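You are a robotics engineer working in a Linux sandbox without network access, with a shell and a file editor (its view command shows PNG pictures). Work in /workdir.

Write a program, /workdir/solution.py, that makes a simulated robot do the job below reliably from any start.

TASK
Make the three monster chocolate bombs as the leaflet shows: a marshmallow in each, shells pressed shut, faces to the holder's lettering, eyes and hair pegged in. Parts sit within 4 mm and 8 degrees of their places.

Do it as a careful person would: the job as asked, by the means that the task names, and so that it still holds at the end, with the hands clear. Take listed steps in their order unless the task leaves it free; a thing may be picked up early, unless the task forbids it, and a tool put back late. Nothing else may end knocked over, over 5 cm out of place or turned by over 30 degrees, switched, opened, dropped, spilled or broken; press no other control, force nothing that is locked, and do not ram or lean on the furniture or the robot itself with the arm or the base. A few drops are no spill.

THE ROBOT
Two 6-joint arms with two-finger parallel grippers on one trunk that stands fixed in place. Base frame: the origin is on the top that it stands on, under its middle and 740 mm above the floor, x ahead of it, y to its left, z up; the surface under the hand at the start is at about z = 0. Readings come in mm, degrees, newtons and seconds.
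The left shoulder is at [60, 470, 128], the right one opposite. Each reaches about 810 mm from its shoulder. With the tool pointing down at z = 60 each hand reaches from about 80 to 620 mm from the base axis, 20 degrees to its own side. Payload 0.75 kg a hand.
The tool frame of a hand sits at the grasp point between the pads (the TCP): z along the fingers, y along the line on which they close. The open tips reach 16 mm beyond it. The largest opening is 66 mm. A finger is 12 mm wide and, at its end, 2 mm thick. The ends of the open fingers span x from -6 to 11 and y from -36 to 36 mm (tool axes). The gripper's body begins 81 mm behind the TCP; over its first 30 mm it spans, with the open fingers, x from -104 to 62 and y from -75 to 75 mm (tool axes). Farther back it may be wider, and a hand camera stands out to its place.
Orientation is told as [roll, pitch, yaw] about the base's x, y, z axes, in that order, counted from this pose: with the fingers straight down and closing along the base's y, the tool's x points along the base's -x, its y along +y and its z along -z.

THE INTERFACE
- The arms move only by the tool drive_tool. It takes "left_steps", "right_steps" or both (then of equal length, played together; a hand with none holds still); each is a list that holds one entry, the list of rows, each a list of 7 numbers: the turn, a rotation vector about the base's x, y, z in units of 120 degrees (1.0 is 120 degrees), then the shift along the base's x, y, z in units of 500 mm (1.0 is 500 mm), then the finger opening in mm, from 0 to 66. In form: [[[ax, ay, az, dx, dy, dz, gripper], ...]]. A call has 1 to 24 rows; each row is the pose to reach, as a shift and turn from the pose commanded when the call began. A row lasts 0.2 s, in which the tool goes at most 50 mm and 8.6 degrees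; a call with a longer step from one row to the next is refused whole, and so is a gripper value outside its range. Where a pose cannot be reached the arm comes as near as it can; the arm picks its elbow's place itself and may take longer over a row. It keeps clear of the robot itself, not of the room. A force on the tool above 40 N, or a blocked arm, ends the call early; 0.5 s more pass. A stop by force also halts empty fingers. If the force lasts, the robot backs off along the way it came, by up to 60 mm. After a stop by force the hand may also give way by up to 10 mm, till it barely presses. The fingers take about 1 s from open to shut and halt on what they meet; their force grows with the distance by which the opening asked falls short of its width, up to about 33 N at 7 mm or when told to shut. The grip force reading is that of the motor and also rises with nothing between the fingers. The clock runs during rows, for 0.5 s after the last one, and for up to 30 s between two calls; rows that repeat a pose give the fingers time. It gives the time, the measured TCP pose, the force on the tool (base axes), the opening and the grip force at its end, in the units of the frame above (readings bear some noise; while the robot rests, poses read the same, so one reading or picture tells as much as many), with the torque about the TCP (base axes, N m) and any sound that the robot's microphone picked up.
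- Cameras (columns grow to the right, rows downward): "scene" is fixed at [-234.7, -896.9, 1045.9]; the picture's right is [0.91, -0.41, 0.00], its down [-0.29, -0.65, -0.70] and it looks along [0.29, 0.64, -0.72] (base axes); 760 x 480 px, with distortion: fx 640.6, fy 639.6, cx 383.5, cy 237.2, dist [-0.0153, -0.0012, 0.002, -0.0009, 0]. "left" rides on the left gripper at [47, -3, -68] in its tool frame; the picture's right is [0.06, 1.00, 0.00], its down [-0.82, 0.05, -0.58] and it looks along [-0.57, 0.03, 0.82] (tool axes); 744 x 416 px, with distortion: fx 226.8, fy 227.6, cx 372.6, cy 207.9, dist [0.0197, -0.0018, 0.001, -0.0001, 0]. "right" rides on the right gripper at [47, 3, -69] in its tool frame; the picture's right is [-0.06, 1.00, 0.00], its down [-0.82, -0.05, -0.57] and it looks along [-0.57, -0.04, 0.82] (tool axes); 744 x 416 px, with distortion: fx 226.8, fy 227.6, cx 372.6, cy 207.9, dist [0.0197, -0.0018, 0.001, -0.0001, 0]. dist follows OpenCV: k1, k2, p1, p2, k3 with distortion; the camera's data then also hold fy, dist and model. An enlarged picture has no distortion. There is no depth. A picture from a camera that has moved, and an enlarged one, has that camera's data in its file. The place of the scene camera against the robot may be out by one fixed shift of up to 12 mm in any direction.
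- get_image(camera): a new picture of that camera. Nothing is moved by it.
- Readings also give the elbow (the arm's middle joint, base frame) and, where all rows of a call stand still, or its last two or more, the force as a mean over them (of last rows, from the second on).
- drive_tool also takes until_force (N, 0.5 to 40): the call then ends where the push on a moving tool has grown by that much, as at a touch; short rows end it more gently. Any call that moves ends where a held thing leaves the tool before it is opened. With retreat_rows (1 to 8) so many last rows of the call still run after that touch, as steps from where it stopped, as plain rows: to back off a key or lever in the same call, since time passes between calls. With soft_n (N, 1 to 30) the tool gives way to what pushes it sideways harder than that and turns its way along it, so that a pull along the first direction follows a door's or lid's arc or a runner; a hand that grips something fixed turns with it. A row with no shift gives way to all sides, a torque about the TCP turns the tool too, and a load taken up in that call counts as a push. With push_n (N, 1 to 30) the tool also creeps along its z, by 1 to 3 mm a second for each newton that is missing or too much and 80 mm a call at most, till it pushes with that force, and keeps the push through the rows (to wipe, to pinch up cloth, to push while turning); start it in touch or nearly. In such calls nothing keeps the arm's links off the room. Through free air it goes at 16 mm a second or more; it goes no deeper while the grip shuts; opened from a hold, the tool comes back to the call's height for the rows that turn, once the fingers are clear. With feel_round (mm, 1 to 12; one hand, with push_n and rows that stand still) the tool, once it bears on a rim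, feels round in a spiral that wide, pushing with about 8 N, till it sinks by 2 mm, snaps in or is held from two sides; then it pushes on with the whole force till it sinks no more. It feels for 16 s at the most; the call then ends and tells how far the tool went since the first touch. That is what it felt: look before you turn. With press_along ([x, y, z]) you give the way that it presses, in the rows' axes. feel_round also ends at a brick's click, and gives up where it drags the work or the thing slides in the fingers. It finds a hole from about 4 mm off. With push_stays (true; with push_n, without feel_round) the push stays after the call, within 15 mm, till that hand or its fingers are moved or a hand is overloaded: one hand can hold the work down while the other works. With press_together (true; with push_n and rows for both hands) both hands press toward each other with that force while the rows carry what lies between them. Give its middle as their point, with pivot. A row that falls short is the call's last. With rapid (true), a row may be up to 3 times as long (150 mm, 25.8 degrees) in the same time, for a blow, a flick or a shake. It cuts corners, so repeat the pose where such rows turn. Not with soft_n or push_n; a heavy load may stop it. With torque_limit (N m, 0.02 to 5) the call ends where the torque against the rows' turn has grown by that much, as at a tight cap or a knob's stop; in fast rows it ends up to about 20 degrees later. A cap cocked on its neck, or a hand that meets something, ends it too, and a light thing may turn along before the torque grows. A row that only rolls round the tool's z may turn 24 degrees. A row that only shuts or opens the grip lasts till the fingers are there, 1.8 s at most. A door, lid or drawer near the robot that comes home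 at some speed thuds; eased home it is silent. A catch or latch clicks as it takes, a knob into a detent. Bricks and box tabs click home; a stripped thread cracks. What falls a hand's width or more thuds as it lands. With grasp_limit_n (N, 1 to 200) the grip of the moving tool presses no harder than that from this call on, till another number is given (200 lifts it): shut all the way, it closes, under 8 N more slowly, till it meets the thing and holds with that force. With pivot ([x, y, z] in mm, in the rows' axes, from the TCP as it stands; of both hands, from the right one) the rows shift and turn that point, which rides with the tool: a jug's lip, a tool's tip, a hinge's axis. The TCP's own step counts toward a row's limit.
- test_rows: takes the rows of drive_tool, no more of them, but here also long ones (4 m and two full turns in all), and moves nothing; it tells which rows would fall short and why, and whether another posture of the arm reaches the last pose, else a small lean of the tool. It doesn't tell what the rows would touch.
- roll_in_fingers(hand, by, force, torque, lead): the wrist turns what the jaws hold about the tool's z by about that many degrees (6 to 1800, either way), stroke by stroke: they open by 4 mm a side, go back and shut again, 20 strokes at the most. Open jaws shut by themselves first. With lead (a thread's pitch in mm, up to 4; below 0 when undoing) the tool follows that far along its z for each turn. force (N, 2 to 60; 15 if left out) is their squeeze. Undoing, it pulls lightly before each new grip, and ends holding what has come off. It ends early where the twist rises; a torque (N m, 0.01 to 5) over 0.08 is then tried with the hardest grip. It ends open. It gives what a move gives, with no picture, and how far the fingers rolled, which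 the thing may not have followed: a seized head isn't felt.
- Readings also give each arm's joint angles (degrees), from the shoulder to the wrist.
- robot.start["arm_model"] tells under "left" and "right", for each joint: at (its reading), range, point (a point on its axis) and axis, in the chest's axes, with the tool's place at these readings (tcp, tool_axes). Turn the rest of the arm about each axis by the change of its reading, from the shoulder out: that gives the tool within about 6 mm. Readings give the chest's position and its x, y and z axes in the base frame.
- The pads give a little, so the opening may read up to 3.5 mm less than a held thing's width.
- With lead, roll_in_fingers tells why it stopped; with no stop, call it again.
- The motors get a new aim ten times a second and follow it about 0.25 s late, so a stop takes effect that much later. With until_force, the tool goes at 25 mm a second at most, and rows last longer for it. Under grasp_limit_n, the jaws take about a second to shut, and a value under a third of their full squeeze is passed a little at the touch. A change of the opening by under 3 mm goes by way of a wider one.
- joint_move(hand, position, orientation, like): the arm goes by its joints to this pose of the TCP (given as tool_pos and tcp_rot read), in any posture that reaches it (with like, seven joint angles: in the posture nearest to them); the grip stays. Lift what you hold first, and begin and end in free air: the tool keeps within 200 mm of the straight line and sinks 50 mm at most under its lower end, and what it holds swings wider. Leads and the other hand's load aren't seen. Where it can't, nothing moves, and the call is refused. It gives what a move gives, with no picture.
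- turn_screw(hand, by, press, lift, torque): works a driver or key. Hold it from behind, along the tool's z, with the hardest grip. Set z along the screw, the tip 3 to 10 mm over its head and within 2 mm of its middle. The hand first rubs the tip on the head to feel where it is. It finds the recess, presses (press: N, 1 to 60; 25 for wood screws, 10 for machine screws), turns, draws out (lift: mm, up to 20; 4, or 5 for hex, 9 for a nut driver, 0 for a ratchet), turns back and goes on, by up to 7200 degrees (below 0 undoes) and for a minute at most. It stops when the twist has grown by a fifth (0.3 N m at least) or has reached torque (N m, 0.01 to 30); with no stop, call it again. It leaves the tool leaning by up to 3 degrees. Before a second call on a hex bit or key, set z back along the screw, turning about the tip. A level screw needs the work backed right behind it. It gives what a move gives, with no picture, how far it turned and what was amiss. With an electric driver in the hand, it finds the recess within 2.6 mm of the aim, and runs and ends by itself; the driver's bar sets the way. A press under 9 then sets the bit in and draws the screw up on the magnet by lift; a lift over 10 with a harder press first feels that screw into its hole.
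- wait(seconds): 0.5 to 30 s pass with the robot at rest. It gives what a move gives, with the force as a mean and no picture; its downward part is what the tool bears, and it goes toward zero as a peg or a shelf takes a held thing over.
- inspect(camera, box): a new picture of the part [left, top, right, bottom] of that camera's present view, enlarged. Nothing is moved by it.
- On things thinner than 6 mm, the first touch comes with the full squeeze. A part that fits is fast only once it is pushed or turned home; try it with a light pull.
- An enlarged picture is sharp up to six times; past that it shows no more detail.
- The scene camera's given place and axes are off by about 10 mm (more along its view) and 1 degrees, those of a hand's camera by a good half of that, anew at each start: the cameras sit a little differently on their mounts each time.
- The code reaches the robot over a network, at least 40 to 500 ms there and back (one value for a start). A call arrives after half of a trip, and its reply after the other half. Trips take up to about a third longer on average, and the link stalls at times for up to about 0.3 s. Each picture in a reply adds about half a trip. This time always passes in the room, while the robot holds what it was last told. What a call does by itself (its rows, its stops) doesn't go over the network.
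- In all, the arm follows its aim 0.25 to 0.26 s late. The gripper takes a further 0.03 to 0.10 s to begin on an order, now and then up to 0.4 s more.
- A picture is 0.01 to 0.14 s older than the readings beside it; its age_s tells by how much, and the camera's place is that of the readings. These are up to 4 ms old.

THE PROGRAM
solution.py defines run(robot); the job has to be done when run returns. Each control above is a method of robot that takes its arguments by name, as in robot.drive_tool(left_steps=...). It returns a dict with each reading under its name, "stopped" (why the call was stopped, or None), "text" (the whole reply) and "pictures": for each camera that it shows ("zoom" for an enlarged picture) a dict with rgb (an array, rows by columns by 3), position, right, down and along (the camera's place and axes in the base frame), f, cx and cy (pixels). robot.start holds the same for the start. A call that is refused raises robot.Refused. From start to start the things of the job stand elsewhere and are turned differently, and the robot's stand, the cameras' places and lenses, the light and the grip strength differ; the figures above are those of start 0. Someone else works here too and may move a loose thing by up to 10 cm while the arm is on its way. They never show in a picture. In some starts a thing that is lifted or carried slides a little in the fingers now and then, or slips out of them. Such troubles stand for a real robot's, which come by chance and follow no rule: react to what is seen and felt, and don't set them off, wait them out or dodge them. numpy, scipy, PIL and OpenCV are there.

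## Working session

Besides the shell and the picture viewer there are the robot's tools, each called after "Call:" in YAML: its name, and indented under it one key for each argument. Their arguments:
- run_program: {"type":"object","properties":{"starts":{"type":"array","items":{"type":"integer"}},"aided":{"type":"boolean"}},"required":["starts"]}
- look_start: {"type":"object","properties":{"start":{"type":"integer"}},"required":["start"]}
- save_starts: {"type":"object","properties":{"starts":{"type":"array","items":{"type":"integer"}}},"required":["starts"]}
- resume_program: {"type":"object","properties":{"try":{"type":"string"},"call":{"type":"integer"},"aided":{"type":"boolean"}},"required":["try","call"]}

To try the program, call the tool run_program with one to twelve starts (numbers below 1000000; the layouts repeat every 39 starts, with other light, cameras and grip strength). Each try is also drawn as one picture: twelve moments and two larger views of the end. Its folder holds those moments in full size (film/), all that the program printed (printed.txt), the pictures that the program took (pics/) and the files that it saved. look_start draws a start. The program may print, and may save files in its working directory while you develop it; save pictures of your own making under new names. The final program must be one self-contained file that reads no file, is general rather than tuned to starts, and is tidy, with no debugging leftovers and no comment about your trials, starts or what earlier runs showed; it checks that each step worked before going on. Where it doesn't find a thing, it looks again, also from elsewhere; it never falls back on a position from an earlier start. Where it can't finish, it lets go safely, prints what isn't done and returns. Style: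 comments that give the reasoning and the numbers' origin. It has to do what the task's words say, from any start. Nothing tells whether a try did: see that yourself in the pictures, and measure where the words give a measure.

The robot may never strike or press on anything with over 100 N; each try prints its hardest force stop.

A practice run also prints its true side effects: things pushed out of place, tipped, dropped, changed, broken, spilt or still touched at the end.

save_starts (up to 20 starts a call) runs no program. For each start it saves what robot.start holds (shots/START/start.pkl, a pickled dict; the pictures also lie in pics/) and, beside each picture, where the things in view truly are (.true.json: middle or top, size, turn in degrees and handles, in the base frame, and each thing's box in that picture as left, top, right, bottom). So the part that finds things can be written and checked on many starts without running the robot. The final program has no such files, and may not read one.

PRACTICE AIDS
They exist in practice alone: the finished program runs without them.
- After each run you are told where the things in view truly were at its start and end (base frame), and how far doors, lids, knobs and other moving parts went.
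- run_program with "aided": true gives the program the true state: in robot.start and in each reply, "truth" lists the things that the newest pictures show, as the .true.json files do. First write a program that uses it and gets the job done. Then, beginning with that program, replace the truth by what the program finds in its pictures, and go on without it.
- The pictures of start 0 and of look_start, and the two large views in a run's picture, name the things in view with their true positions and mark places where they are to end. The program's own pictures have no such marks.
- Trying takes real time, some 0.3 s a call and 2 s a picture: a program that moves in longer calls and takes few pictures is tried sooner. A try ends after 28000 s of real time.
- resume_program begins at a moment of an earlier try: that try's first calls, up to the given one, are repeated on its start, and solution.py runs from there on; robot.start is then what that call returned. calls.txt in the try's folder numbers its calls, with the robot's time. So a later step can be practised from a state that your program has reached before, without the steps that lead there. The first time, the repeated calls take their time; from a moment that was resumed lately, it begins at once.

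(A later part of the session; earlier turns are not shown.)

```bash
cd /workdir; cat src/a_geom.py src/b_arm.py
```

```text
"""Builds three monster chocolate bombs with two soft arms and their hand cameras.

Lengths are in mm, angles in degrees, forces in N. A pose is a 4 x 4 matrix in the base frame.
"""
from collections import namedtuple

import cv2
import numpy as np
from scipy.optimize import least_squares
from scipy.spatial.transform import Rotation

X, Y, Z = np.eye(3)


class Trouble(Exception):
    """A step did not work out; the caller may look again and retry it."""


# ---------------------------------------------------------------- geometry

def norm(v):
    return np.linalg.norm(v, axis=-1)


def unit(v):
    return np.asarray(v, float) / np.maximum(norm(v), 1e-9)[..., None]


def angle(a, b):
    return np.degrees(np.arccos(np.clip((unit(a) * unit(b)).sum(-1), -1, 1)))


def wrap(degrees):
    return (degrees + 180) % 360 - 180


def shift(p):
    """The pose(s) that only move by p."""
    p = np.asarray(p, float)
    T = np.broadcast_to(np.eye(4), p.shape[:-1] + (4, 4)).copy()
    T[..., :3, 3] = p
    return T


def turn(axis, degrees=1.0):
    """The pose(s) that only turn, by the rotation vector axis * degrees."""
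    v = np.radians(np.asarray(degrees, float)[..., None] * axis)
    T = shift(0 * v)
    T[..., :3, :3] = Rotation.from_rotvec(v.reshape(-1, 3)).as_matrix().reshape(v.shape + (3,))
    return T


def inverse(T):
    return np.linalg.inv(T)


def place(T):
    return T[..., :3, 3]


def axis_of(T):
    return T[..., :3, 2]


def apply(T, points):
    """Points (n x 3) given in the frame(s) T, told in the outer frame."""
    return np.asarray(points, float) @ np.swapaxes(T[..., :3, :3], -1, -2) + T[..., None, :3, 3]


def rotation_between(A, B):
    return Rotation.from_matrix(B[..., :3, :3] @ np.swapaxes(A[..., :3, :3], -1, -2)).as_rotvec(degrees=True)


def twist_between(A, B):
    return np.r_[place(B) - place(A), rotation_between(A, B)]


def leverage(levers, normals):
    """How far points move along their normals per mm of shift and per degree of turn."""
    return np.c_[normals, np.radians(np.cross(levers, normals))]


def nudged(T, twist):
    """T moved by twist[:3] and turned about its own origin by twist[3:], both in base axes."""
    return shift(place(T) + twist[:3]) @ turn(twist[3:]) @ shift(-place(T)) @ T


def tipped_to(T, direction):
    """T turned about its origin, the shortest way, till its z runs along direction."""
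    hinge = np.cross(axis_of(T), direction)
    hinge = unit(hinge) if norm(hinge) > 1e-6 else T[:3, 0]
    return nudged(T, np.r_[0, 0, 0, hinge * angle(axis_of(T), direction)])


def heading(v):
    return np.degrees(np.arctan2(v[..., 1], v[..., 0]))


def downward(yaw, pitch=0.0):
    """Tool turn with the fingers down; a positive pitch swings the camera over them."""
    return turn(Z, yaw) @ turn(Y, np.add(pitch, 180))


def ring(radius, height, count=48, centre=(0, 0)):
    a = np.arange(count) * 2 * np.pi / count
    return np.c_[centre[0] + radius * np.cos(a), centre[1] + radius * np.sin(a), np.full(count, height)]


def grid(*axes):
    return np.stack(np.meshgrid(*axes, indexing='ij'), -1).reshape(-1, len(axes)).astype(float)


# ---------------------------------------------------------------- the arms

# Link lengths as robot.start["arm_model"] gives them.
UPPER_ARM = np.array([59.5, 0, 300])
FOREARM = 300.0
WRIST_TO_TCP = 199.85
# Joint ranges less room for lag; elbow and wrist also stay off their stretched positions.
JOINT_LOW = np.array([-150, -98, 14, -120, 14, -166])
JOINT_HIGH = np.array([150, 65, 165, 120, 120, 166])
# Measured on the arm: degrees that a joint yields per N m, and that friction holds it back.
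COMPLIANCE = np.array([0.6, 0.2, 0.2, 1.0, 0.8, 1.0])
FRICTION = np.array([0.2, 0.5, 0.42, 0.13, 0.17, 0.3])
SAG_SHARE = 0.7
OPEN = 66.0
# The middle of the fingers' ends in the tool frame, as the hand camera shows them.
TIP = np.array([3.5, 0, 16.0])


class Chain:
    """Kinematics of one arm. A posture is its six joint angles; the third of the seven read is fixed."""

    def __init__(self, hand):
        self.side = -1 if hand == 'left' else 1
        self.base = shift([60.0, -470.0 * self.side, 128.0])

    def frames(self, q):
        """The frames of the six joints and of the tool, for one or many postures."""
        q = np.moveaxis(np.asarray(q, float), -1, 0)
        steps = (self.base @ turn(Z, self.side * q[0]), turn(Y, q[1]),
                 shift(UPPER_ARM) @ turn(Y, q[2]), shift(FOREARM * Z) @ turn(Z, self.side * q[3]),
                 turn(Y, q[4]), turn(Z, self.side * q[5]), shift(WRIST_TO_TCP * Z))
        frames = [steps[0]]
        for step in steps[1:]:
            frames.append(frames[-1] @ step)
        return frames

    def forward(self, q):
        return self.frames(q)[-1]

    def solve(self, T):
        """The elbow-up posture(s) for tool pose(s) T; NaN where out of reach."""
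        T = inverse(self.base) @ T
        wrist = place(T) - WRIST_TO_TCP * axis_of(T)
        span, upper = norm(wrist), norm(UPPER_ARM)
        waist, slope = heading(wrist), angle(wrist, Z)
        with np.errstate(invalid='ignore'):
            at_shoulder = np.degrees(np.arccos((upper**2 + span**2 - FOREARM**2) / (2 * upper * span)))
            at_wrist = np.degrees(np.arccos((FOREARM**2 + span**2 - upper**2) / (2 * FOREARM * span)))
        lift, fore = slope - at_shoulder - angle(UPPER_ARM, Z), slope + at_wrist
        M = turn(Y, -np.nan_to_num(fore)) @ turn(Z, -waist) @ T
        return np.stack([self.side * waist, lift, fore - lift, self.side * heading(axis_of(M)),
                         angle(axis_of(M), Z), self.side * heading(M[..., 2, :2] * [-1, 1])], -1)

    def leeway(self, q):
        """Degrees to the nearest joint limit; below 0 where the posture is not to be had."""
        return np.nan_to_num(np.minimum(q - JOINT_LOW, JOINT_HIGH - q).min(-1), nan=-99)

    def jacobian(self, q, point=None):
        """Shift of a point (default: the TCP) and turn of the tool per degree of each joint."""
        frames = self.frames(q)
        point = place(frames[-1]) if point is None else point
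        axes = np.array([F[:3, 1] if j in (1, 2, 4) else self.side * F[:3, 2] for j, F in enumerate(frames[:6])])
        levers = point - np.array([place(F) for F in frames[:6]])
        return np.c_[np.radians(np.cross(axes, levers)), axes].T

    def give(self, q, point, force):
        """Degrees by which each joint yields to a force at a point."""
        return COMPLIANCE * (np.degrees(self.jacobian(q, point)[:3].T) @ force) / 1000

    def sag(self, q):
        """Yield under the weights of upper arm, forearm and hand (N, fitted to the readings)."""
        frames = self.frames(q)
        weights = ((1, 0.7 * UPPER_ARM, 8), (2, 170 * Z, 8.3), (5, [-15, 0, 75], 8.8))
        return SAG_SHARE * sum(self.give(q, apply(frames[j], [at])[0], -weight * Z) * (np.arange(6) <= j)
                               for j, at, weight in weights)


class Arm(Chain):
    """The true arm, with moves that allow for its sag and friction.

    self.told is the arm that the readings describe; the true one differs by its joints' zero
    errors, the place of its base and the mount of its camera, which are all calibrated.
    """

    def __init__(self, robot, hand):
        super().__init__(hand)
        self.robot, self.hand, self.told = robot, hand, Chain(hand)
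        self.zero_error = np.zeros(6)
        self.take(robot.start)
        self.told_mount = inverse(self.told.forward(self.read)) @ camera_pose(robot.start['pictures'][hand])
        self.mount = self.finger_mount = self.told_mount
        self.opening = float(np.clip(self.gap, 0, OPEN))
        self.aim = self.read - self.sag(self.read)
        self.bias = np.zeros(6)
        self.heard = ''

    def take(self, reply):
        """Keep the readings. The TCP's place is read finer than the joints, so it refines them."""
        q = np.delete(reply[self.hand + '_joint angles'], 2)
        J = self.told.jacobian(q)[:3]
        miss = reply[self.hand + '_tool_pos'] - place(self.told.forward(q))
        self.read = q + J.T @ np.linalg.solve(J @ J.T + np.eye(3), miss)
        self.gap = reply[self.hand + '_finger_gap']
        self.force = np.array(reply.get(self.hand + '_mean force') or reply[self.hand + '_contact_force'])

    @property
    def joints(self):
        return self.read + self.zero_error

    @property
    def pose(self):
        return self.forward(self.joints)

    def send(self, aims, opening=None, **options):
        """Drive through postures of the motors' aim, 24 rows a call. True if nothing stopped it."""
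        self.opening = self.opening if opening is None else float(np.clip(opening, 0, OPEN))
        self.heard = ''
        for first in range(0, len(aims), 24):
            start, poses = self.told.forward(self.aim), self.told.forward(aims[first:first + 24])
            rows = np.c_[rotation_between(start, poses) / 120, (place(poses) - place(start)) / 500,
                         np.full(len(poses), self.opening)]
            reply = self.robot.drive_tool(**{self.hand + '_steps': [rows.tolist()]}, **options)
            self.take(reply)
            self.aim = np.array(aims[first:first + 24][-1])
            self.heard += reply['text']
            if reply['stopped']:
                self.aim = self.read.copy()
                return False
        return True

    def rows_through(self, aims, pace):
        """Rows from the present aim through these aims, easing in and out.

        At pace 1 a row goes 46 mm or 8 degrees, just inside what the robot accepts.
        """
        corners = np.array([self.aim, *aims])
        fine = np.concatenate([np.linspace(a, b, 24) for a, b in zip(corners, corners[1:])])
        poses = self.forward(fine)
        steps = np.maximum(norm(np.diff(place(poses), axis=0)) / 46,
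                           norm(rotation_between(poses[:-1], poses[1:])) / 8)
        along = np.r_[0, np.cumsum(steps + 1e-9)] / pace
        count = int(np.ceil(along[-1]))
        speeds = np.r_[0.5, np.ones(count - 1), 0.5, 0.2] if along[-1] > 0.6 else np.ones(1)
        stations = np.cumsum(speeds) / speeds.sum() * along[-1]
        return np.array([np.interp(stations, along, column) for column in fine.T]).T

    def drive(self, postures, opening=None, pace=1.0, push=None, rest=1, **options):
        """Go through true postures. push is (point, force): what the tool is to exert at the end.

        Each joint is aimed ahead by its sag and by its friction in the direction it is to go.
        What is left over after a free move is learnt as a bias for the next one.
        """
        before, aims = self.read, []
        lead = np.clip(self.aim - self.read + self.sag(self.read) - self.bias, -FRICTION, FRICTION)
        for q in np.array(postures) - self.zero_error:
            travel = q - before
            lead = np.clip(lead + 12 * FRICTION * travel, -FRICTION, FRICTION)
            aims.append(q - self.sag(q) + lead + self.bias)
            before = q
        if push is not None:
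            aims[-1] = aims[-1] + self.give(postures[-1], *push)
        rows = self.rows_through(aims, pace)
        if not self.send(np.r_[rows, np.tile(rows[-1], (rest, 1))], opening, **options):
            return False
        if push is None:
            lag = self.aim - self.read + self.sag(self.read) - self.bias
            expected = np.where(abs(travel) > 0.2, lead, np.clip(lag, -FRICTION, FRICTION))
            self.bias = np.clip(self.bias + 0.75 * (lag - expected), -4, 4)
        return True

    def posture_for(self, T, still):
        """The posture for tool pose T with some joints left as they are.

        The other joints make up for them at the fingertips, at the price of a slight turn.
        """
        q = self.solve(T)
        if self.leeway(q) < -4:
            raise Trouble('out of the ' + self.hand + " arm's reach")
        still = np.isin(np.arange(6), still) & (abs(self.joints - q) < 0.8)
        J = self.jacobian(q, apply(T, [TIP])[0]) * np.array([1, 1, 1, 0.3, 0.3, 0.3])[:, None]
        change = np.where(still, self.joints - q, 0)
        change[~still] = np.linalg.lstsq(J[:, ~still], -J @ change, rcond=None)[0]
        return q + change

    def miss(self, T):
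        return apply(T, [TIP])[0] - apply(self.pose, [TIP])[0]

    def descend(self, T, tolerance, opening=None):
        """Come down onto a pose in ever shorter steps, each making good the last one's error.

        Turning a joint back costs twice its friction and is inexact, so the waist is left alone
        after the first step and the light wrist does the last sideways millimetre.
        """
        for height, still, pace in ((13, [], 0.5), (4, [0, 5], 0.15), (0, [0, 5], 0.1)):
            if not self.drive([self.posture_for(shift(height * Z) @ T, still)], opening, pace):
                raise Trouble('the hand met something on its way down')
        for _ in range(4):
            miss = self.miss(T)
            if norm(miss[:2]) < tolerance and -0.8 < miss[2] < 1.2:
                return
            self.drive([self.posture_for(T, [0, 1, 2, 5] if abs(miss @ axis_of(T)) < 0.7 else [0, 5])], pace=0.1)

    def grip(self, opening, **options):
        """Move only the fingers."""
        return self.send([self.aim] * 3, opening, **options)


def camera_pose(picture):
    T = shift(picture['position'])
    T[:3, :3] = Rotation.from_matrix(np.transpose([picture[k] for k in ('right', 'down', 'along')])).as_matrix()
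    return T
```

```bash
cd /workdir; cat src/c_view.py src/d_shapes.py
```

```text
# ---------------------------------------------------------------- pictures and edges

# Channels are weighted sums of log R, G, B, so brightness and colour cast only add a constant.
LIGHT = (0.33, 0.34, 0.33)
DARK = (-0.33, -0.34, -0.33)
WHITE = (1.4, 0, -0.4)
BLUE = (-1, 0, 1)
WARM = (1, 0, -1)
TINTS = {'green': (-1, 2, -1), 'orange': WARM, 'purple': (1, -2, 1)}


def finger_section(back, gap):
    """Corners of the +y finger's cross-section, so far behind its 9.8 x 1.4 end, in the tool frame."""
    return TIP + np.array([[x, gap / 2 + y, -back] for x in (4.9 + 0.204 * back, -4.9 - 0.363 * back)
                           for y in (0.103 * back, 1.43 + 0.444 * back)])


def sample(image, pixels, method=cv2.INTER_LINEAR):
    """Values of an image at an array of pixel positions; 0 outside it."""
    flat = np.clip(pixels, -9, 9999).astype(np.float32).reshape(-1, 2)
    padded = np.r_[flat, np.zeros((-len(flat) % 256 + 256, 2), np.float32)].reshape(-1, 256, 2)
    values = cv2.remap(image, padded, None, method)
    return values.reshape((-1,) + image.shape[2:])[:len(flat)].reshape(pixels.shape[:-1] + image.shape[2:])


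class View:
    """A hand camera's picture, free of distortion, and the place that it was taken from."""

    def __init__(self, picture, arm):
        self.rgb, self.f = picture['rgb'], picture['f']
        self.centre = np.array([picture['cx'], picture['cy']])
        self.filled = np.pad(np.ones(np.subtract(self.rgb.shape[:2], 4), np.uint8), 2)
        if 'dist' in picture:
            lens, ideal = (np.array([[self.f, 0, picture['cx']], [0, fy, picture['cy']], [0, 0, 1]])
                           for fy in (picture['fy'], self.f))
            self.rgb, self.filled = (cv2.undistort(image, lens, np.array(picture['dist']), None, ideal)
                                     for image in (self.rgb, self.filled))
        # Free fingers stand where they were told to, which is surer than their reading.
        self.arm, self.gap = arm, arm.opening if abs(arm.gap - arm.opening) < 1.2 else arm.gap
        self.read = arm.told.solve(camera_pose(picture) @ inverse(arm.told_mount))
        self.channels = {}
        self.locate()

    def locate(self):
        """Apply the arm's present calibration, and mask what its fingers hide."""
        self.tool = self.arm.forward(self.read + self.arm.zero_error)
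        self.pose = self.tool @ self.arm.mount
        self.clear = self.filled.copy()
        # Behind its taper a finger swells toward the camera.
        root = grid([-30, 21], self.gap / 2 + np.array([3, 24]), [-36])
        knuckle = grid([-30, 31], self.gap / 2 + np.array([3, 60]), [-48, -62])
        for side in (1, -1):
            for piece in (np.r_[finger_section(0, self.gap), finger_section(48, self.gap)],
                          np.r_[finger_section(40, self.gap), root], np.r_[root, knuckle]):
                self.hide(apply(self.tool, piece * [1, side, 1]), 0.5)

    def hide(self, points, margin):
        """Mask the outline of a convex thing, widened by so many mm."""
        outline = cv2.convexHull(np.clip(self.project(points), -9999, 9999).astype(np.int32))
        cv2.fillConvexPoly(self.clear, outline, 0)
        cv2.polylines(self.clear, [outline], True, 0, int(2 * margin * self.f / 90) + 2)

    def channel(self, weights):
        if weights not in self.channels:
            smooth = cv2.GaussianBlur(self.rgb.astype(np.float32), (0, 0), 0.6 + self.f / 1500)
            self.channels[weights] = np.log(smooth + 8) @ np.float32(weights)
        return self.channels[weights]

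    def local(self, points):
        return (points - place(self.pose)) @ self.pose[:3, :3]

    def project(self, points):
        local = self.local(np.asarray(points, float))
        return local[..., :2] / np.maximum(local[..., 2:], 2) * self.f + self.centre

    def rays(self, pixels):
        flat = (np.asarray(pixels) - self.centre) / self.f
        return np.concatenate([flat, np.ones_like(flat[..., :1])], -1) @ self.pose[:3, :3].T

    def at_height(self, pixels, height):
        rays = self.rays(pixels)
        return place(self.pose) + rays * (height - self.pose[2, 3]) / np.minimum(rays[..., 2:], -1e-3)

    def sees(self, points):
        return sample(self.clear, self.project(points), cv2.INTER_NEAREST) > 0

    def values(self, weights, points):
        return sample(self.channel(weights), self.project(points))


class Edges:
    """Model points, each paired with the edge that a picture shows nearest to it.

    An edge and the camera span a plane, on which the model point ought to lie. planes holds
    their normals in the camera's frame, so a misfit comes out in mm at the thing itself.
    """

    def __init__(self, view, T, points, outward, weights, channel, reach, mask=None):
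        world = apply(T, points)
        pixels, depth = view.project(world), np.maximum(view.local(world)[:, 2], 2)
        spacing = np.maximum(reach * view.f / depth / 8, 0.5 + view.f / 2000)
        stations = np.arange(-10, 11)
        lines = pixels[:, None] + (spacing[:, None] * stations)[..., None] * outward[:, None]
        beside = (outward[:, ::-1] * [1, -1])[:, None] * (1 + view.f / 1000)
        profile = sum(sample(view.channel(channel), lines + k * beside) for k in (-1, 0, 1)) / 3
        shown = sample(view.clear if mask is None else mask, lines, cv2.INTER_NEAREST) > 0
        drop = (profile[:, :-2] - profile[:, 2:]) * shown[:, :-2] * shown[:, 2:]
        peak = (drop[:, 1:-1] >= drop[:, :-2]) & (drop[:, 1:-1] >= drop[:, 2:])
        nearness = np.exp(-0.5 * (stations[2:-2] * (spacing * depth / view.f)[:, None] / (0.7 * reach)) ** 2)
        best = np.argmax(np.sqrt(np.maximum(drop[:, 1:-1], 0)) * peak * nearness, 1)
        before, at, after = (drop[np.arange(len(best)), best + k] for k in range(3))
        offset = best - 8 + np.clip((before - after) / np.minimum(2 * (before - 2 * at + after), -1e-9), -0.5, 0.5)
        found = (pixels + (offset * spacing)[:, None] * outward - view.centre) / view.f
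        planes = np.c_[outward, -(outward * found).sum(1)]
        keep = shown[:, 8:13].all(1) & (depth > 15)
        self.view, self.points, self.planes = view, points[keep], unit(planes[keep])
        self.worth = weights[keep]
        # A step of 2 % in the channel is grain; from 8 % on it is a sure edge.
        self.weights = self.worth * np.clip((at[keep] - 0.02) / 0.06, 0, 1)

    def misfit(self, T, camera=None):
        camera = self.view.pose if camera is None else camera
        return (((apply(T, self.points) - place(camera)) @ camera[:3, :3]) * self.planes).sum(1)


def along_line(view, T, line, spacing):
    """Evenly spaced points of a model's polyline, with its left-hand normals in the picture."""
    pixels = view.project(apply(T, line))
    length = np.r_[0, np.cumsum(norm(np.diff(line, axis=0)) + 1e-9)]
    stations = np.arange(spacing / 2, length[-1], spacing)
    piece = np.searchsorted(length, stations) - 1
    points = np.array([np.interp(stations, length, column) for column in line.T]).T
    return points, unit(np.diff(pixels, axis=0))[piece][:, ::-1] * [1, -1]


class Shape:
    """A thing as convex pieces, which give its outline, and marks drawn on it.

    A mark is (polyline, channel, weight, facing): seen from where facing points, the line runs
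    clockwise round the area that is the stronger in that channel.
    """

    def __init__(self, pieces, channel, spacing, marks=(), trust=None):
        self.pieces, self.channel, self.spacing, self.marks = pieces, channel, spacing, marks
        self.trust = trust
        self.points = np.concatenate(pieces)

    def outline(self, view, T):
        hulls = [piece[cv2.convexHull(np.float32(view.project(apply(T, piece))), returnPoints=False)[:, 0]]
                 for piece in self.pieces]
        corners = [view.project(apply(T, hull)) for hull in hulls]
        found = []
        for i, hull in enumerate(hulls):
            points, outward = along_line(view, T, np.r_[hull, hull[:1]], self.spacing)
            pixels, free = view.project(apply(T, points)), np.ones(len(points), bool)
            for other in corners[:i] + corners[i + 1:]:
                sides = unit(np.roll(other, -1, 0) - other)[:, ::-1] * [1, -1]
                free &= ((pixels[:, None] - other) * sides).sum(2).max(1) > 2
            found.append((points[free], outward[free]))
        return [np.concatenate(part) for part in zip(*found)]

    def lines(self, view, T):
        """The edges that this view should show: points, outward normals, weights and channel."""
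        points, outward = self.outline(view, T)
        eye = apply(inverse(T), [place(view.pose)])[0]
        found = [(points, outward, np.ones(len(points)) if self.trust is None else self.trust(points, eye), self.channel)]
        for line, channel, weight, facing in self.marks:
            if angle(facing, eye - line.mean(0)) < 72:
                spacing = min(self.spacing, norm(np.diff(line, axis=0)).sum() / 20)
                points, outward = along_line(view, T, line, spacing)
                found.append((points, outward, np.full(len(points), weight), channel))
        return found

    def edges(self, view, T, reach):
        return [Edges(view, T, *line, reach) for line in self.lines(view, T)]


def fit(shape, T, views, reaches, spread, prior=None, slack=0.0):
    """Pull pose T onto the edges in the views. Returns the pose and the share of edges that agree.

    spread is how far the pose may plausibly lie from the prior (three shifts and three turns in
    base axes, or a 6 x 6 covariance). Each view before the last may be off by slack mm.
    """
    prior = T if prior is None else prior
    count = 6 + 3 * (len(views) - 1)
    stiffness = np.eye(count) / max(slack, 0.01) ** 2
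    stiffness[:6, :6] = np.diag(1 / np.square(spread)) if np.ndim(spread) == 1 else np.linalg.inv(spread)
    offsets, agreement = np.zeros((len(views), 3)), 0.0
    for reach in reaches:
        found = [(i, edges) for i, view in enumerate(views) for edges in shape.edges(view, shift(offsets[i]) @ T, reach)]
        weights, worth = (np.concatenate([getattr(edges, name) for _, edges in found]) for name in ('weights', 'worth'))
        if weights.sum() < 6:
            return T, 0.0
        for _ in range(4):
            misfit = np.concatenate([edges.misfit(shift(offsets[i]) @ T) for i, edges in found])
            rows = []
            for i, edges in found:
                normals = edges.planes @ edges.view.pose[:3, :3].T
                rows.append(np.c_[leverage(edges.points @ T[:3, :3].T, normals), np.kron(np.eye(len(views))[i, :-1], normals)])
            J = np.concatenate(rows)
            # An edge point is good to about 0.25 mm; those far from the rest count little.
            pull = weights / (1 + (misfit / (0.3 * reach)) ** 2) / (0.25**2 + (0.2 * reach) ** 2)
            state = np.r_[twist_between(prior, T), offsets[:-1].ravel()]
            step = -np.linalg.solve(J.T @ (J * pull[:, None]) + stiffness, J.T @ (pull * misfit) + stiffness @ state)
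            T = nudged(T, step[:6])
            offsets[:-1] += step[6:].reshape(-1, 3)
        agreement = (weights / (1 + (misfit / (0.35 * reach)) ** 4)).sum() / worth.sum()
    return T, agreement



def contrast(shape, T, view, shifts, width):
    """For each shift of pose T: how strongly the picture steps across the model's edges.

    Returns the sum over the edge points in view and their count; width is the tolerance in mm.
    """
    total, count = np.zeros((2, len(shifts)))
    for points, outward, weights, channel in shape.lines(view, T):
        world = apply(T, points)
        across = outward * (width * view.f / np.maximum(view.local(world)[:, 2:], 15))
        pixels = view.project(world + shifts[:, None])
        shown = weights * np.minimum(*(sample(view.clear, pixels + k * across, cv2.INTER_NEAREST) for k in (-1, 1)))
        step = sample(view.channel(channel), pixels - across) - sample(view.channel(channel), pixels + across)
        total, count = total + (np.tanh(step / 0.25) * shown).sum(1), count + shown.sum(1)
    return np.array([total, count])

# ---------------------------------------------------------------- the things, as measured from pictures

MAT_TOP = 12.0
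SHELL = 27.5
CASE_PITCH = 85.0
# The leaflet's order, from the left as one reads the holder's lettering.
COLOURS = ('green', 'orange', 'purple')


def box(length, width, low, high):
    return grid([-length / 2, length / 2], [-width / 2, width / 2], [low, high])


def lathe(*profile, count=48, centre=(0, 0)):
    """Points of a round piece from its (radius, height) profile."""
    return np.concatenate([ring(radius, height, count, centre) for radius, height in profile])


def circle(radius, height, centre=(0, 0)):
    """A closed line round a disc that faces up."""
    points = ring(radius, height, 48, centre)[::-1]
    return np.r_[points, points[:1]]


def rectangle(length, width, height):
    return np.array([[x * length / 2, y * width / 2, height] for x, y in ((1, 1), (1, -1), (-1, -1), (-1, 1), (1, 1))])


def slab(length, width, height, channel, spacing, marks=()):
    """A flat box, matched by its top. An edge with a side wall in view is the less sure one."""
    half = np.array([length, width]) / 2

    def trust(points, eye):
        on_edge = abs(points[:, :2]) > half - 0.01
        wall_shows = (on_edge & (np.sign(points[:, :2]) * eye[:2] > half)).any(1)
        return np.where(wall_shows, 0.15, 1.0)
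    shape = Shape([box(length, width, 0, 0)], channel, spacing, marks, trust=trust)
    shape.size = np.array([length, width, height])
    return shape


# Holder: origin on top of its plate, x along the cases, the lettering on the -y side.
CASES = np.array([k * CASE_PITCH * X for k in (-1, 0, 1)])
HOLDER = slab(259.5, 99.3, 12, WARM, 7)
LETTERING = box(156, 19, 0, 0) - 41.5 * Y
BOARD_HOLES = grid([-48.2, 0, 48.2], [-42, 0, 42], [0])
BOARD = slab(137, 125.5, 13, WARM, 7, [(circle(2.5, 0, hole), DARK, 1.0, Z) for hole in BOARD_HOLES])
MAT = slab(327.3, 777.5, MAT_TOP, BLUE, 20)
# The leaflet is an A3 sheet that leans back; its origin is the middle of its lower edge.
LEAFLET_LEAN = turn(Y, -61) @ shift([148.5, 0, 0])
LEAFLET = slab(297, 420, 6, LIGHT, 12)

# Parts: z runs along the axis as in the finished bomb. The origin is the foot, for a face its equator.
PEG_LENGTH = 8.0
PEG = lathe((1.2, 0), (2.5, 2), (2.5, 8), count=16)
EYE = Shape([lathe((7.1, 8), (7.45, 8.5), (7.45, 15), (5.5, 17)), PEG], WHITE, 1.0,
            [(circle(3.3, 17.2), DARK, 1.0, Z)])
TUFT = Shape([lathe((7.3, 8), (7.3, 16)), lathe((6.2, 16), (6.2, 22)), PEG], DARK, 1.0,
             trust=lambda points, eye: np.where(points[:, 2] > 16.1, 0.3, 1.0))
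MARSHMALLOW = Shape([lathe((9.2, 0), (10.5, 1.4), (10.9, 7), (10.9, 13), (10.5, 18.6), (9.2, 20))], WHITE, 1.3)

BOWL_HEIGHT = 23.0
LIP = 5.0
# Where the pegs go, from a face's origin with x toward its mouth: two eyes and the hair.
SOCKETS = np.array([[4.3, 9.55, 28.8], [4.3, -9.55, 28.8], [-13.3, 0, 28.8]])
MOUTH = np.array([[17.3, 11.6, 19.6], [20.2, 6.8, 19.1], [17.3, 2.2, 23.1], [20.2, -2.1, 20.2],
                  [17.1, -6.7, 22.0], [20.2, -11.4, 17.0]])


def dome(sign, height):
    return lathe(*[(np.sqrt(SHELL**2 - h**2), sign * h) for h in height * np.sin(np.radians(np.arange(0, 91, 7.5)))], count=72)


def bowl_shape(colour):
    return Shape([dome(-1, BOWL_HEIGHT) + BOWL_HEIGHT * Z], TINTS[colour], 2.5,
                 [(circle(24.5, BOWL_HEIGHT), DARK, 0.5, Z)])


def face_shape(colour):
    bosses = [lathe((5.7, 20), (5.7, z), count=24, centre=(x, y)) for x, y, z in SOCKETS]
    bores = [(circle(2.9, z - 0.6, (x, y)), DARK, 1.0, Z) for x, y, z in SOCKETS]
    return Shape([dome(1, SHELL), *bosses], TINTS[colour], 2.5, bores)


DOMES = {colour: Shape([dome(1, SHELL)], TINTS[colour], 2.5) for colour in COLOURS}


def solid(radius, low, high, centre=(0, 0), hollow=0.0, rounding=0.0):
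    """An upright cylinder, tube or ball for the clearance checks."""
    inner = hollow or -radius
    return np.array([*centre, (low + high) / 2, (radius + inner) / 2, (radius - inner) / 2, (high - low) / 2, rounding])


class Kind:
    """What the program knows of one sort of part.

    family is what it looks like from afar; rests are the tilts at which it can lie. grip gives
    the height at which the fingers cross its axis when they come from above it, at 45, 90 and
    135 degrees, and from its foot; force is the squeeze.
    """

    def __init__(self, name, family, shape, width, solids, rests, grip, force):
        self.name, self.family, self.shape, self.width, self.solids = name, family, shape, width, solids
        self.rests, self.grip, self.force = rests, grip, force
        self.usual = {'white': 0.92, 'dark': 0.68}.get(family, 0.85)
        self.foot, self.top = min(s[2] - s[5] for s in solids), shape.points[:, 2].max()
        self.middle = (self.foot + self.top) / 2 * Z
        self.bounds = lathe((width / 2 + 2, self.foot - 1), (width / 2 + 2, self.top + 1), count=12)


EYES = Kind('eye', 'white', EYE, 15, [solid(7.5, 8, 18), solid(2.5, 0, 8)],
            (0, 52, 90, 123, 180), (11.7, 13.5, 11.5, 10, 12), 30)
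TUFTS = Kind('hair tuft', 'dark', TUFT, 15, [solid(7.5, 8, 23), solid(2.5, 0, 8)],
             (0, 52, 90, 180), (11.7, 13.5, 12.5, 12, 13), 30)
MARSHMALLOWS = Kind('marshmallow', 'white', MARSHMALLOW, 22, [solid(11, 0, 20)], (0, 90), (14, 14, 10, 6, 6), 10)
BOWLS = {colour: Kind(colour + ' bottom shell', colour, bowl_shape(colour), 55,
                      [solid(SHELL, 12, BOWL_HEIGHT, hollow=24), solid(24, 0, 12, hollow=18), solid(18, 0, 6)],
                      (0, 20, 35), (21, 24, 20, 20, 20), 12) for colour in COLOURS}
FACES = {colour: Kind(colour + ' face shell', colour, face_shape(colour), 55,
                      [solid(0, 0, 0, rounding=SHELL), solid(24, -LIP, 0)] + [solid(5.7, 20, z, (x, y)) for x, y, z in SOCKETS],
                      (0,), (4, 7, 4, 4, 4), 12) for colour in COLOURS}
KINDS = [*BOWLS.values(), MARSHMALLOWS, *FACES.values(), EYES, TUFTS]
```

```bash
cd /workdir; cat src/e_calib.py src/f_world.py src/g_find.py
```

```text
# ---------------------------------------------------------------- calibration

def finger_edges(view, reach):
    """The outline of both fingers' ends, matched in an enlarged picture."""
    end, back = finger_section(0, view.gap), finger_section(34, view.gap)
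    outline = np.array([back[2], end[2], end[0], end[1], back[1]])
    found = []
    for line in (outline, outline[::-1] * [1, -1, 1]):
        points, outward = along_line(view, view.tool, line, 1.6)
        found.append(Edges(view, view.tool, points, outward, np.ones(len(points)), DARK, reach, mask=view.filled))
    return found


def find_mount(arm, views):
    """Find the camera's true place on the hand from the fingers, seen at two openings."""
    def pull(mount, reaches):
        for reach in reaches:
            arm.mount = mount
            for view in views:
                view.locate()
            found = [edges for view in views for edges in finger_edges(view, reach)]

            def misfits(twist):
                camera = nudged(mount, twist)
                away = rotation_between(arm.told_mount, camera)
                return np.concatenate([e.misfit(np.eye(4), camera) * e.weights for e in found] + [0.2 * away])
            result = least_squares(misfits, np.zeros(6), loss='cauchy', f_scale=0.15 * reach)
            mount = nudged(mount, result.x)
        weights = np.concatenate([edges.weights for edges in found])
        return mount, np.mean(weights * (abs(result.fun[:-3]) < 0.15))

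    # The mount can be 15 mm off, beyond the reach of the edge search: try shifts for contrast first.
    shifts = grid(*[np.arange(-18, 18.1, 1.5)] * 3)
    contrast = np.zeros(len(shifts))
    for view in views:
        end, back = finger_section(0, view.gap), finger_section(20, view.gap)
        rim = np.array([back[2], (back[2] + end[2]) / 2, end[2], end[0], (end[1] + back[1]) / 2, back[1]])
        away = np.array([[-1, -1, 0], [-1, -1, 0], [0, -1, 0.3], [1, -0.5, 1], [1.5, 1, 0], [1.5, 1, 0]])
        for side in (1, -1):
            outer, inner = (view.values(LIGHT, apply(view.tool, (rim + k * away) * [1, side, 1] - shifts[:, None]))
                            for k in (1.2, -1.2))
            contrast += np.clip((outer - inner) * (inner > 0), -0.2, 0.5).sum(1)
    arm.mount, agreement = pull(shift(shifts[np.argmax(contrast)]) @ arm.mount, (3, 2, 1.2, 0.7, 0.5))
    arm.finger_mount = arm.mount
    for view in views:
        view.locate()
    return agreement



def holder_score(view, T):
    """How much each of the poses T looks like a dark plate with three pale cases on the blue mat."""
    plate = np.r_[grid([-122, -42, 42, 122], [-25, 0, 25], [0]), grid([-120, -100, 100, 120], [-42, 42], [0])]
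    floors = np.concatenate([ring(13, 0, 4, centre) for centre in CASES])
    around = np.r_[grid(np.arange(-120, 121, 40), [-60, 60], [-6]), grid([-140, 140], [-35, 0, 35], [-6])]
    light, blue, shares = [], [], []
    for points in (plate, floors, around):
        pixels = view.project(apply(T, points))
        shown = sample(view.clear, pixels, cv2.INTER_NEAREST)
        shares.append(shown.mean(1))
        for means, channel in ((light, LIGHT), (blue, BLUE)):
            means.append((sample(view.channel(channel), pixels) * shown).sum(1) / np.maximum(shown.sum(1), 1))
    share = np.min(shares, 0)
    return share * (share > 0.4) * (np.minimum(light[1] - light[0], 1) + 2 * (blue[2] - np.maximum(blue[0], blue[1])))


def flat_poses(T, shifts, turns):
    """T moved along the table and turned about the vertical, in all combinations."""
    steps = grid(shifts[0], shifts[1], [0], turns)
    return shift(place(T) + steps[:, :3]) @ turn(Z, steps[:, 3] + heading(T[:3, 0]))


def match_holder(view, T):
    """The holder's edges in a view whose camera may still be some cm off; None if they are not there."""
    poses = flat_poses(T, [np.arange(-48, 49, 4)] * 2, np.arange(-12, 13, 3))
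    scores = holder_score(view, poses)
    T, agreement = fit(HOLDER, poses[scores.argmax()], [view], (10, 6, 4, 2, 1.5), [20, 20, 10, 3, 3, 5])
    edges = HOLDER.edges(view, T, 1.5)[0]
    return edges if scores.max() > 0.4 and agreement > 0.7 and edges.weights.sum() > 25 else None


def adjust(arms, poses, matches, reach):
    """Fit the arms' errors and the places of the slabs in poses to matches, a list of (shape, Edges).

    An arm has six zero errors and six each for base and mount; a slab has x, y and yaw.
    The spreads say how large each may plausibly be.
    """
    shapes = list(poses)
    spread = np.concatenate([[2.5] * 6 + [1.5] * 3 + [0.4] * 3 + [0.25] * 3 + [0.15] * 3] * len(arms) + [[50, 50, 20]] * len(shapes))
    for _ in range(4):
        normal = np.diag(1 / spread**2)
        errors = [np.r_[arm.zero_error, twist_between(arm.told.base, arm.base), twist_between(arm.finger_mount, arm.mount)]
                  for arm in arms]
        slope = normal @ np.r_[np.ravel(errors), np.zeros(3 * len(shapes))]
        for shape, edges in matches:
            view, T, arm = edges.view, poses[shape], edges.view.arm
            q = view.read + arm.zero_error
            tool = arm.forward(q)
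            camera = tool @ arm.mount
            points, normals = apply(T, edges.points), edges.planes @ camera[:3, :3].T
            at_camera, at_base, at_slab = (leverage(points - place(F), normals) for F in (camera, arm.base, T))
            J = np.zeros((len(points), len(spread)))
            first, last = 18 * arms.index(arm), 18 * len(arms) + 3 * shapes.index(shape)
            J[:, first:first + 18] = -np.c_[at_camera @ arm.jacobian(q, place(camera)), at_base,
                                            at_camera @ np.kron(np.eye(2), tool[:3, :3])]
            J[:, last:last + 3] = at_slab[:, [0, 1, 5]]
            # Edges are found to half a pixel, so the far ones tell less.
            grain = 0.3 + norm(points - place(camera)) / 450
            misfit = edges.misfit(T, camera)
            pull = edges.weights / (1 + (misfit / (reach * grain)) ** 2) / grain**2
            normal, slope = normal + J.T @ (J * pull[:, None]), slope + J.T @ (pull * misfit)
        steps = -np.linalg.solve(normal, slope)
        for arm, (zero, base, mount) in zip(arms, steps[:18 * len(arms)].reshape(-1, 3, 6)):
            arm.zero_error, arm.base, arm.mount = arm.zero_error + zero, nudged(arm.base, base), nudged(arm.mount, mount)
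        for shape, (x, y, yaw) in zip(shapes, steps[18 * len(arms):].reshape(-1, 3)):
            poses[shape] = nudged(poses[shape], np.array([x, y, 0, 0, 0, yaw]))


def tighten(arms, poses, views, reaches):
    """Match all slabs in all views and adjust, with an ever shorter reach."""
    for reach in reaches:
        for view in views:
            view.locate()
        matches = [(shape, shape.edges(view, T, reach)[0]) for shape, T in poses.items() for view in views]
        adjust(arms, poses, [match for match in matches if match[1].weights.sum() > 4], reach / 3)
    for view in views:
        view.locate()


def search(shape, T, views, shifts, turns, width, pivot=(0, 0, 0)):
    """The best of the poses T, shifted along the table and turned about the vertical, and its score."""
    shifts = grid(*shifts, [0])
    poses = [nudged(T @ shift(pivot), np.r_[0, 0, 0, 0, 0, yaw]) @ shift(np.negative(pivot)) for yaw in turns]
    sums = np.array([sum(contrast(shape, pose, view, shifts, width) for view in views) for pose in poses])
    scores = sums[:, 0] / np.maximum(sums[:, 1], 0.5 * sums[:, 1].max() + 1)
    i, k = np.unravel_index(scores.argmax(), scores.shape)
    return shift(shifts[k]) @ poses[i], scores.max()


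def lettering_forward(T, views):
    """The holder's pose, turned round if need be so that its white lettering lies on the -y side."""
    strips = apply(T @ turn(Z, [0, 180]), grid(np.arange(-72, 73, 2), np.arange(-47, -36, 2), [0]))
    lead = 0
    for view in views:
        shown = view.sees(strips).all(0) * (angle(place(view.pose) - place(T), Z) < 35)
        lead += np.subtract(*view.values(LIGHT, strips))[shown].sum()
    return T if lead > 0 else T @ turn(Z, 180)


# ---------------------------------------------------------------- the room

class Part:
    def __init__(self, kind, pose, views=()):
        self.kind, self.pose, self.views, self.fixed = kind, pose, list(views), False

    @property
    def centre(self):
        return apply(self.pose, [self.kind.middle])[0]


def outside(excess):
    """Signed distance from a box, given by how far a point lies beyond each pair of its walls."""
    return norm(np.maximum(excess, 0)) + np.minimum(excess.max(-1), 0)


def distance_to(solids, local):
    return np.min([outside(np.c_[abs(norm(local[:, :2] - (x, y)) - radius) - wide, abs(local[:, 2] - z) - high]) - rounding
                   for x, y, z, radius, wide, high, rounding in solids], 0)


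# The robot's own feet and its middle pole, which leans back; and the paper cases on the holder.
ROBOT = [solid(r, 0, h, (60, y)) for y in (-470, 470) for r, h in ((112, 25), (80, 200))] + [solid(55, 0, 60), solid(35, 0, 400)]
PAPER_CASES = [solid(29.5, 0, 16, centre[:2], hollow=25) for centre in CASES]
# The part of the table that the arms can reach.
TABLE = np.array([[20, -540], [590, 540]])


class World:
    """Where the flat things (slabs) and the parts are known to be."""

    def __init__(self):
        self.slabs, self.parts, self.spots = {}, [], []

    def floor(self, points):
        """Height of whatever flat top lies under these points."""
        height = np.zeros(np.shape(points)[:-1])
        for shape in (MAT, BOARD, HOLDER):
            T = self.slabs[shape]
            height[(abs(apply(inverse(T), points)[..., :2]) < shape.size[:2] / 2).all(-1)] = T[2, 3]
        return height

    def clearance(self, points, skip=()):
        """Distance of each point from the nearest obstacle, up to 40 mm."""
        flat = points.reshape(-1, 3)
        gaps = np.minimum(flat[:, 2], 40)
        for shape, T in self.slabs.items():
            near = flat[:, 2] < apply(T, shape.points)[:, 2].max() + 40
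            local = apply(inverse(T), flat[near]) + shape.size[2] / 2 * Z
            gaps[near] = np.minimum(gaps[near], outside(abs(local) - shape.size / 2))
        things = [([s], np.eye(4), s[:3], norm(s[4:6])) for s in ROBOT]
        things += [(PAPER_CASES, self.slabs[HOLDER], place(self.slabs[HOLDER]), 100)] * (HOLDER in self.slabs)
        things += [(part.kind.solids, part.pose, part.centre, part.kind.width / 2) for part in self.parts if part not in skip]
        for solids, T, centre, radius in things:
            near = np.flatnonzero(abs(flat[:, 1] - centre[1]) < radius + 40)
            near = near[norm(flat[near] - centre) < radius + 40]
            gaps[near] = np.minimum(gaps[near], distance_to(solids, apply(inverse(T), flat[near])))
        return gaps.reshape(points.shape[:-1])


# ---------------------------------------------------------------- finding the parts

Spot = namedtuple('Spot', 'family point strength')


def oddities(view, world):
    """Where a picture differs from the bare surfaces: one map for each family, and where it tells."""
    surface = np.zeros(view.clear.shape, np.uint8)

    def paint(points, label):
        # Cut at the plane just before the camera, so that corners behind it do no harm.
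        points = np.linspace(points[:, None], points[None], 12).reshape(-1, 3)
        points = points[view.local(points)[:, 2] > 25]
        if len(points) > 2:
            cv2.fillConvexPoly(surface, cv2.convexHull(np.int32(np.round(view.project(points)))), label)

    paint(grid(*TABLE.T + [-12, 12], [0]), 1)
    for label, shape in enumerate((MAT, BOARD, HOLDER), 2):
        paint(apply(world.slabs[shape], box(*shape.size[:2], -shape.size[2], 0)), label)
    paint(apply(world.slabs[LEAFLET], box(*LEAFLET.size[:2] + 8, -6, 0)), 0)
    for T, solids in ((np.eye(4), ROBOT), (world.slabs[HOLDER], PAPER_CASES)):
        for x, y, z, radius, wide, high, _ in solids:
            paint(apply(T, lathe((radius + wide + 3, z - high), (radius + wide + 3, z + high), count=12, centre=(x, y))), 0)
    paint(apply(world.slabs[HOLDER], LETTERING), 0)
    for part in world.parts:
        paint(apply(part.pose, part.kind.bounds), 0)
    surface *= cv2.erode(view.clear, np.ones((3, 3)))
    change = np.stack([view.channel(tuple(weights)) for weights in np.eye(3)], -1)
    for label in range(5):
        if (surface == label).any():
            change[surface == label] -= np.median(change[surface == label], 0) if label else change[surface == 0]
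    # Lamps and soft shadows vary slowly; a wide median takes them out and leaves small things.
    slow = (cv2.medianBlur(np.uint8(np.clip(change * 100 + 128, 0, 255)), 61) - 128.0) / 100
    # Against the blue mat even grey looks warm, by about 0.45.
    tints = {colour: np.clip((change @ TINTS[colour] - 0.45 * (colour == 'orange') * (surface == 2)) / 0.3 - 0.9, 0, 1)
             for colour in COLOURS}
    plain = 1 - np.max(list(tints.values()), 0)
    change = change - np.clip(slow, -0.35, 0.35)
    maps = dict(tints, white=np.clip(change @ WHITE / 0.14 - 0.6, 0, 1) * plain, dark=np.clip(change @ DARK / 0.3 - 1, 0, 1) * plain)
    return {family: np.float32(image) for family, image in maps.items()}, np.uint8(surface > 0)


def find_spots(views, world):
    """Places that look like a part from most views that cover them. Known parts are left out."""
    step = 2
    xs, ys = (np.arange(low, high, step) for low, high in TABLE.T)
    points = grid(xs, ys, [0])
    points[:, 2] = world.floor(points) + 9
    points = points.reshape(len(xs), len(ys), 3)
    sums, weight = {}, np.zeros(points.shape[:2])
    for view in views:
        maps, tells = oddities(view, world)
        pixels = view.project(points)
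        # Steep, near views count most; beyond 60 degrees things hide one another.
        steep = np.maximum((view.pose[2, 3] - points[..., 2]) / norm(points - place(view.pose)) - 0.45, 0)
        share = steep * sample(tells, pixels, cv2.INTER_NEAREST)
        weight += share
        for family, image in maps.items():
            sums[family] = sums.get(family, 0) + share * sample(image, pixels)
    spots, free = [], np.ones(weight.shape, bool)
    for family in ('green', 'purple', 'orange', 'dark', 'white'):
        radius, least = (SHELL, 0.3) if family in COLOURS else (7, 0.35 if family == 'white' else 0.6)
        disc = np.float32(cv2.getStructuringElement(cv2.MORPH_ELLIPSE, (int(2 * radius / step) | 1,) * 2))
        strength = cv2.filter2D(sums[family] / (weight + 0.03) * free, -1, disc / disc.sum())
        while strength.max() > least:
            point = points.reshape(-1, 3)[strength.argmax()]
            # A marshmallow is wider than the disc: take the middle of the strong patch.
            point = points[(norm(points - point) < 13) & (strength > 0.85 * strength.max())].mean(0)
            spots.append(Spot(family, point, strength.max()))
            strength[norm(points - point) < radius + 21] = 0
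            free &= norm(points - point) > radius + 5
    return spots


def lying(kind, point, tilt, direction):
    """The pose of a part that rests on a top at this point, its axis tilted toward direction."""
    T = turn(Z, direction) @ turn(Y, tilt) @ shift(-kind.middle)
    lowest = apply(T, np.r_[kind.shape.points, [kind.foot * Z]])[:, 2].min()
    return shift(point - lowest * Z) @ T


def turn_face(T, views, most_tilt):
    """Turn a face about its dome's centre till its bores and mouth fall on dark places."""
    tilts = grid(*[np.arange(-most_tilt, most_tilt + 1, 3)] * 2, [0])
    turns = (turn(tilts[norm(tilts) <= most_tilt])[:, None] @ turn(Z, np.arange(0, 360, 4))).reshape(-1, 4, 4)
    marks = np.r_[np.repeat(SOCKETS - Z, 3, 0), MOUTH, (MOUTH[1:] + MOUTH[:-1]) / 2]
    points, scores = apply(shift(place(T)) @ turns, marks), 0
    for view in views:
        scale = view.f / norm(place(T) - place(view.pose))
        fine, coarse = (cv2.GaussianBlur(view.channel(DARK), (0, 0), blur * scale) for blur in (0.7, 3))
        darkness = np.tanh((fine - coarse) / 0.2) * view.clear
        facing = angle(points - place(T), place(view.pose) - points) < 80
        scores = scores + (sample(darkness, view.project(points)) * facing).mean(1)
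    return shift(place(T)) @ turns[np.argmax(scores)]


def identify(family, point, views, world, radius):
    """Try every kind of a family in every way that it can rest near a point.

    Returns (score, kind, pose) for the best fit of each kind and tilt, the best first.
    """
    shell = family in COLOURS
    steps = [np.arange(-radius, radius + 0.1, 2.5 if shell else 1.5)] * 2
    floors = np.unique(world.floor(point + np.r_[[[0, 0, 0]], ring(25 if shell else 10, 0, 8)]))
    found = []
    for kind in (kind for kind in KINDS if kind.family == family):
        for tilt in kind.rests:
            turns = [0] if tilt in (0, 180) else np.arange(0, 360, 30 if shell else 20)
            tries = [search(kind.shape, lying(kind, np.r_[point[:2], floor], tilt, 0), views, steps, turns, 2.2 if shell else 1.3,
                            kind.middle) for floor in floors]
            found.append((*max(tries, key=lambda result: result[1]), kind, tilt))
    best, results = max(result[1] for result in found), []
    for T, score, kind, tilt in found:
        if score < best - 0.3:
            continue
        # Only shells and lying parts are free to lean; the height is that of the top they rest on.
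        lean = 12 if shell else 0.5 if tilt in (0, 180) else 8
        spread = np.array([4, 4, 4 if shell else 0.7, lean, lean, 15])
        if kind in FACES.values():
            T, _ = fit(DOMES[family], T, views, (5, 3, 2, 1), spread, slack=0.4)
            T = turn_face(T, views, 45)
        T, agreement = fit(kind.shape, T, views, (4, 2, 1.5, 1, 0.7) if shell else (2, 1.5, 1, 0.7), spread, slack=0.4)
        results.append((agreement, kind, T))
    return sorted(results, key=lambda result: -result[0])


def spread_in(T, shifts, turns):
    """A covariance, in base axes, from spreads along and about the axes of frame T."""
    axes = np.kron(np.eye(2), T[:3, :3])
    return axes @ np.diag(np.square([*shifts, *turns])) @ axes.T


def follow(part, view, world):
    """Refit a part in a new close view. False if it is not there or lies differently."""
    kind, shell = part.kind, part.kind.width > 30
    T, _ = search(kind.shape, part.pose, [view], [np.arange(-4, 4.1, 1)] * 2, [0], 1.2)
    steady = abs(axis_of(T)[2]) > 0.998 and not shell
    spread = spread_in(T, [2, 2, 1.5], [2 if steady else 5] * 2 + [5 if kind in FACES.values() else 0.01])
    T, agreement = fit(kind.shape, T, [view], (2, 1.5, 1, 0.7), spread)
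    if agreement > kind.usual - 0.25:
        part.pose = T
    return agreement > kind.usual - 0.25


def check_hold(part, view):
    """Refit how a part sits between the fingers, where it can only slide and turn along the pads."""
    kind, T = part.kind, view.tool @ part.hold
    spread = spread_in(view.tool, [1.5, 0.4, 1.5], [1.5, 4, 2])
    T, agreement = fit(kind.shape, T, [view], (3, 2, 1.5, 1, 0.7), spread)
    part.hold = inverse(view.tool) @ T
    return agreement


def check_seat(seat, view):
    """Refit the thing that a seat belongs to."""
    if isinstance(seat.base, Part):
        base = seat.base
        spread = np.array([2, 2, 1.5, 1, 1, 3 if base.kind in FACES.values() else 0.01])
        base.pose, agreement = fit(base.kind.shape, base.pose, [view], (3, 2, 1.5, 1, 0.7), spread)
        return agreement
    if seat.base is BOARD:
        slabs = seat.world.slabs
        slabs[BOARD], agreement = fit(BOARD, slabs[BOARD], [view], (2, 1.5, 1, 0.7), np.array([1.5, 1.5, 0.5, 0.01, 0.01, 0.3]))
        return agreement
    return 1.0
```

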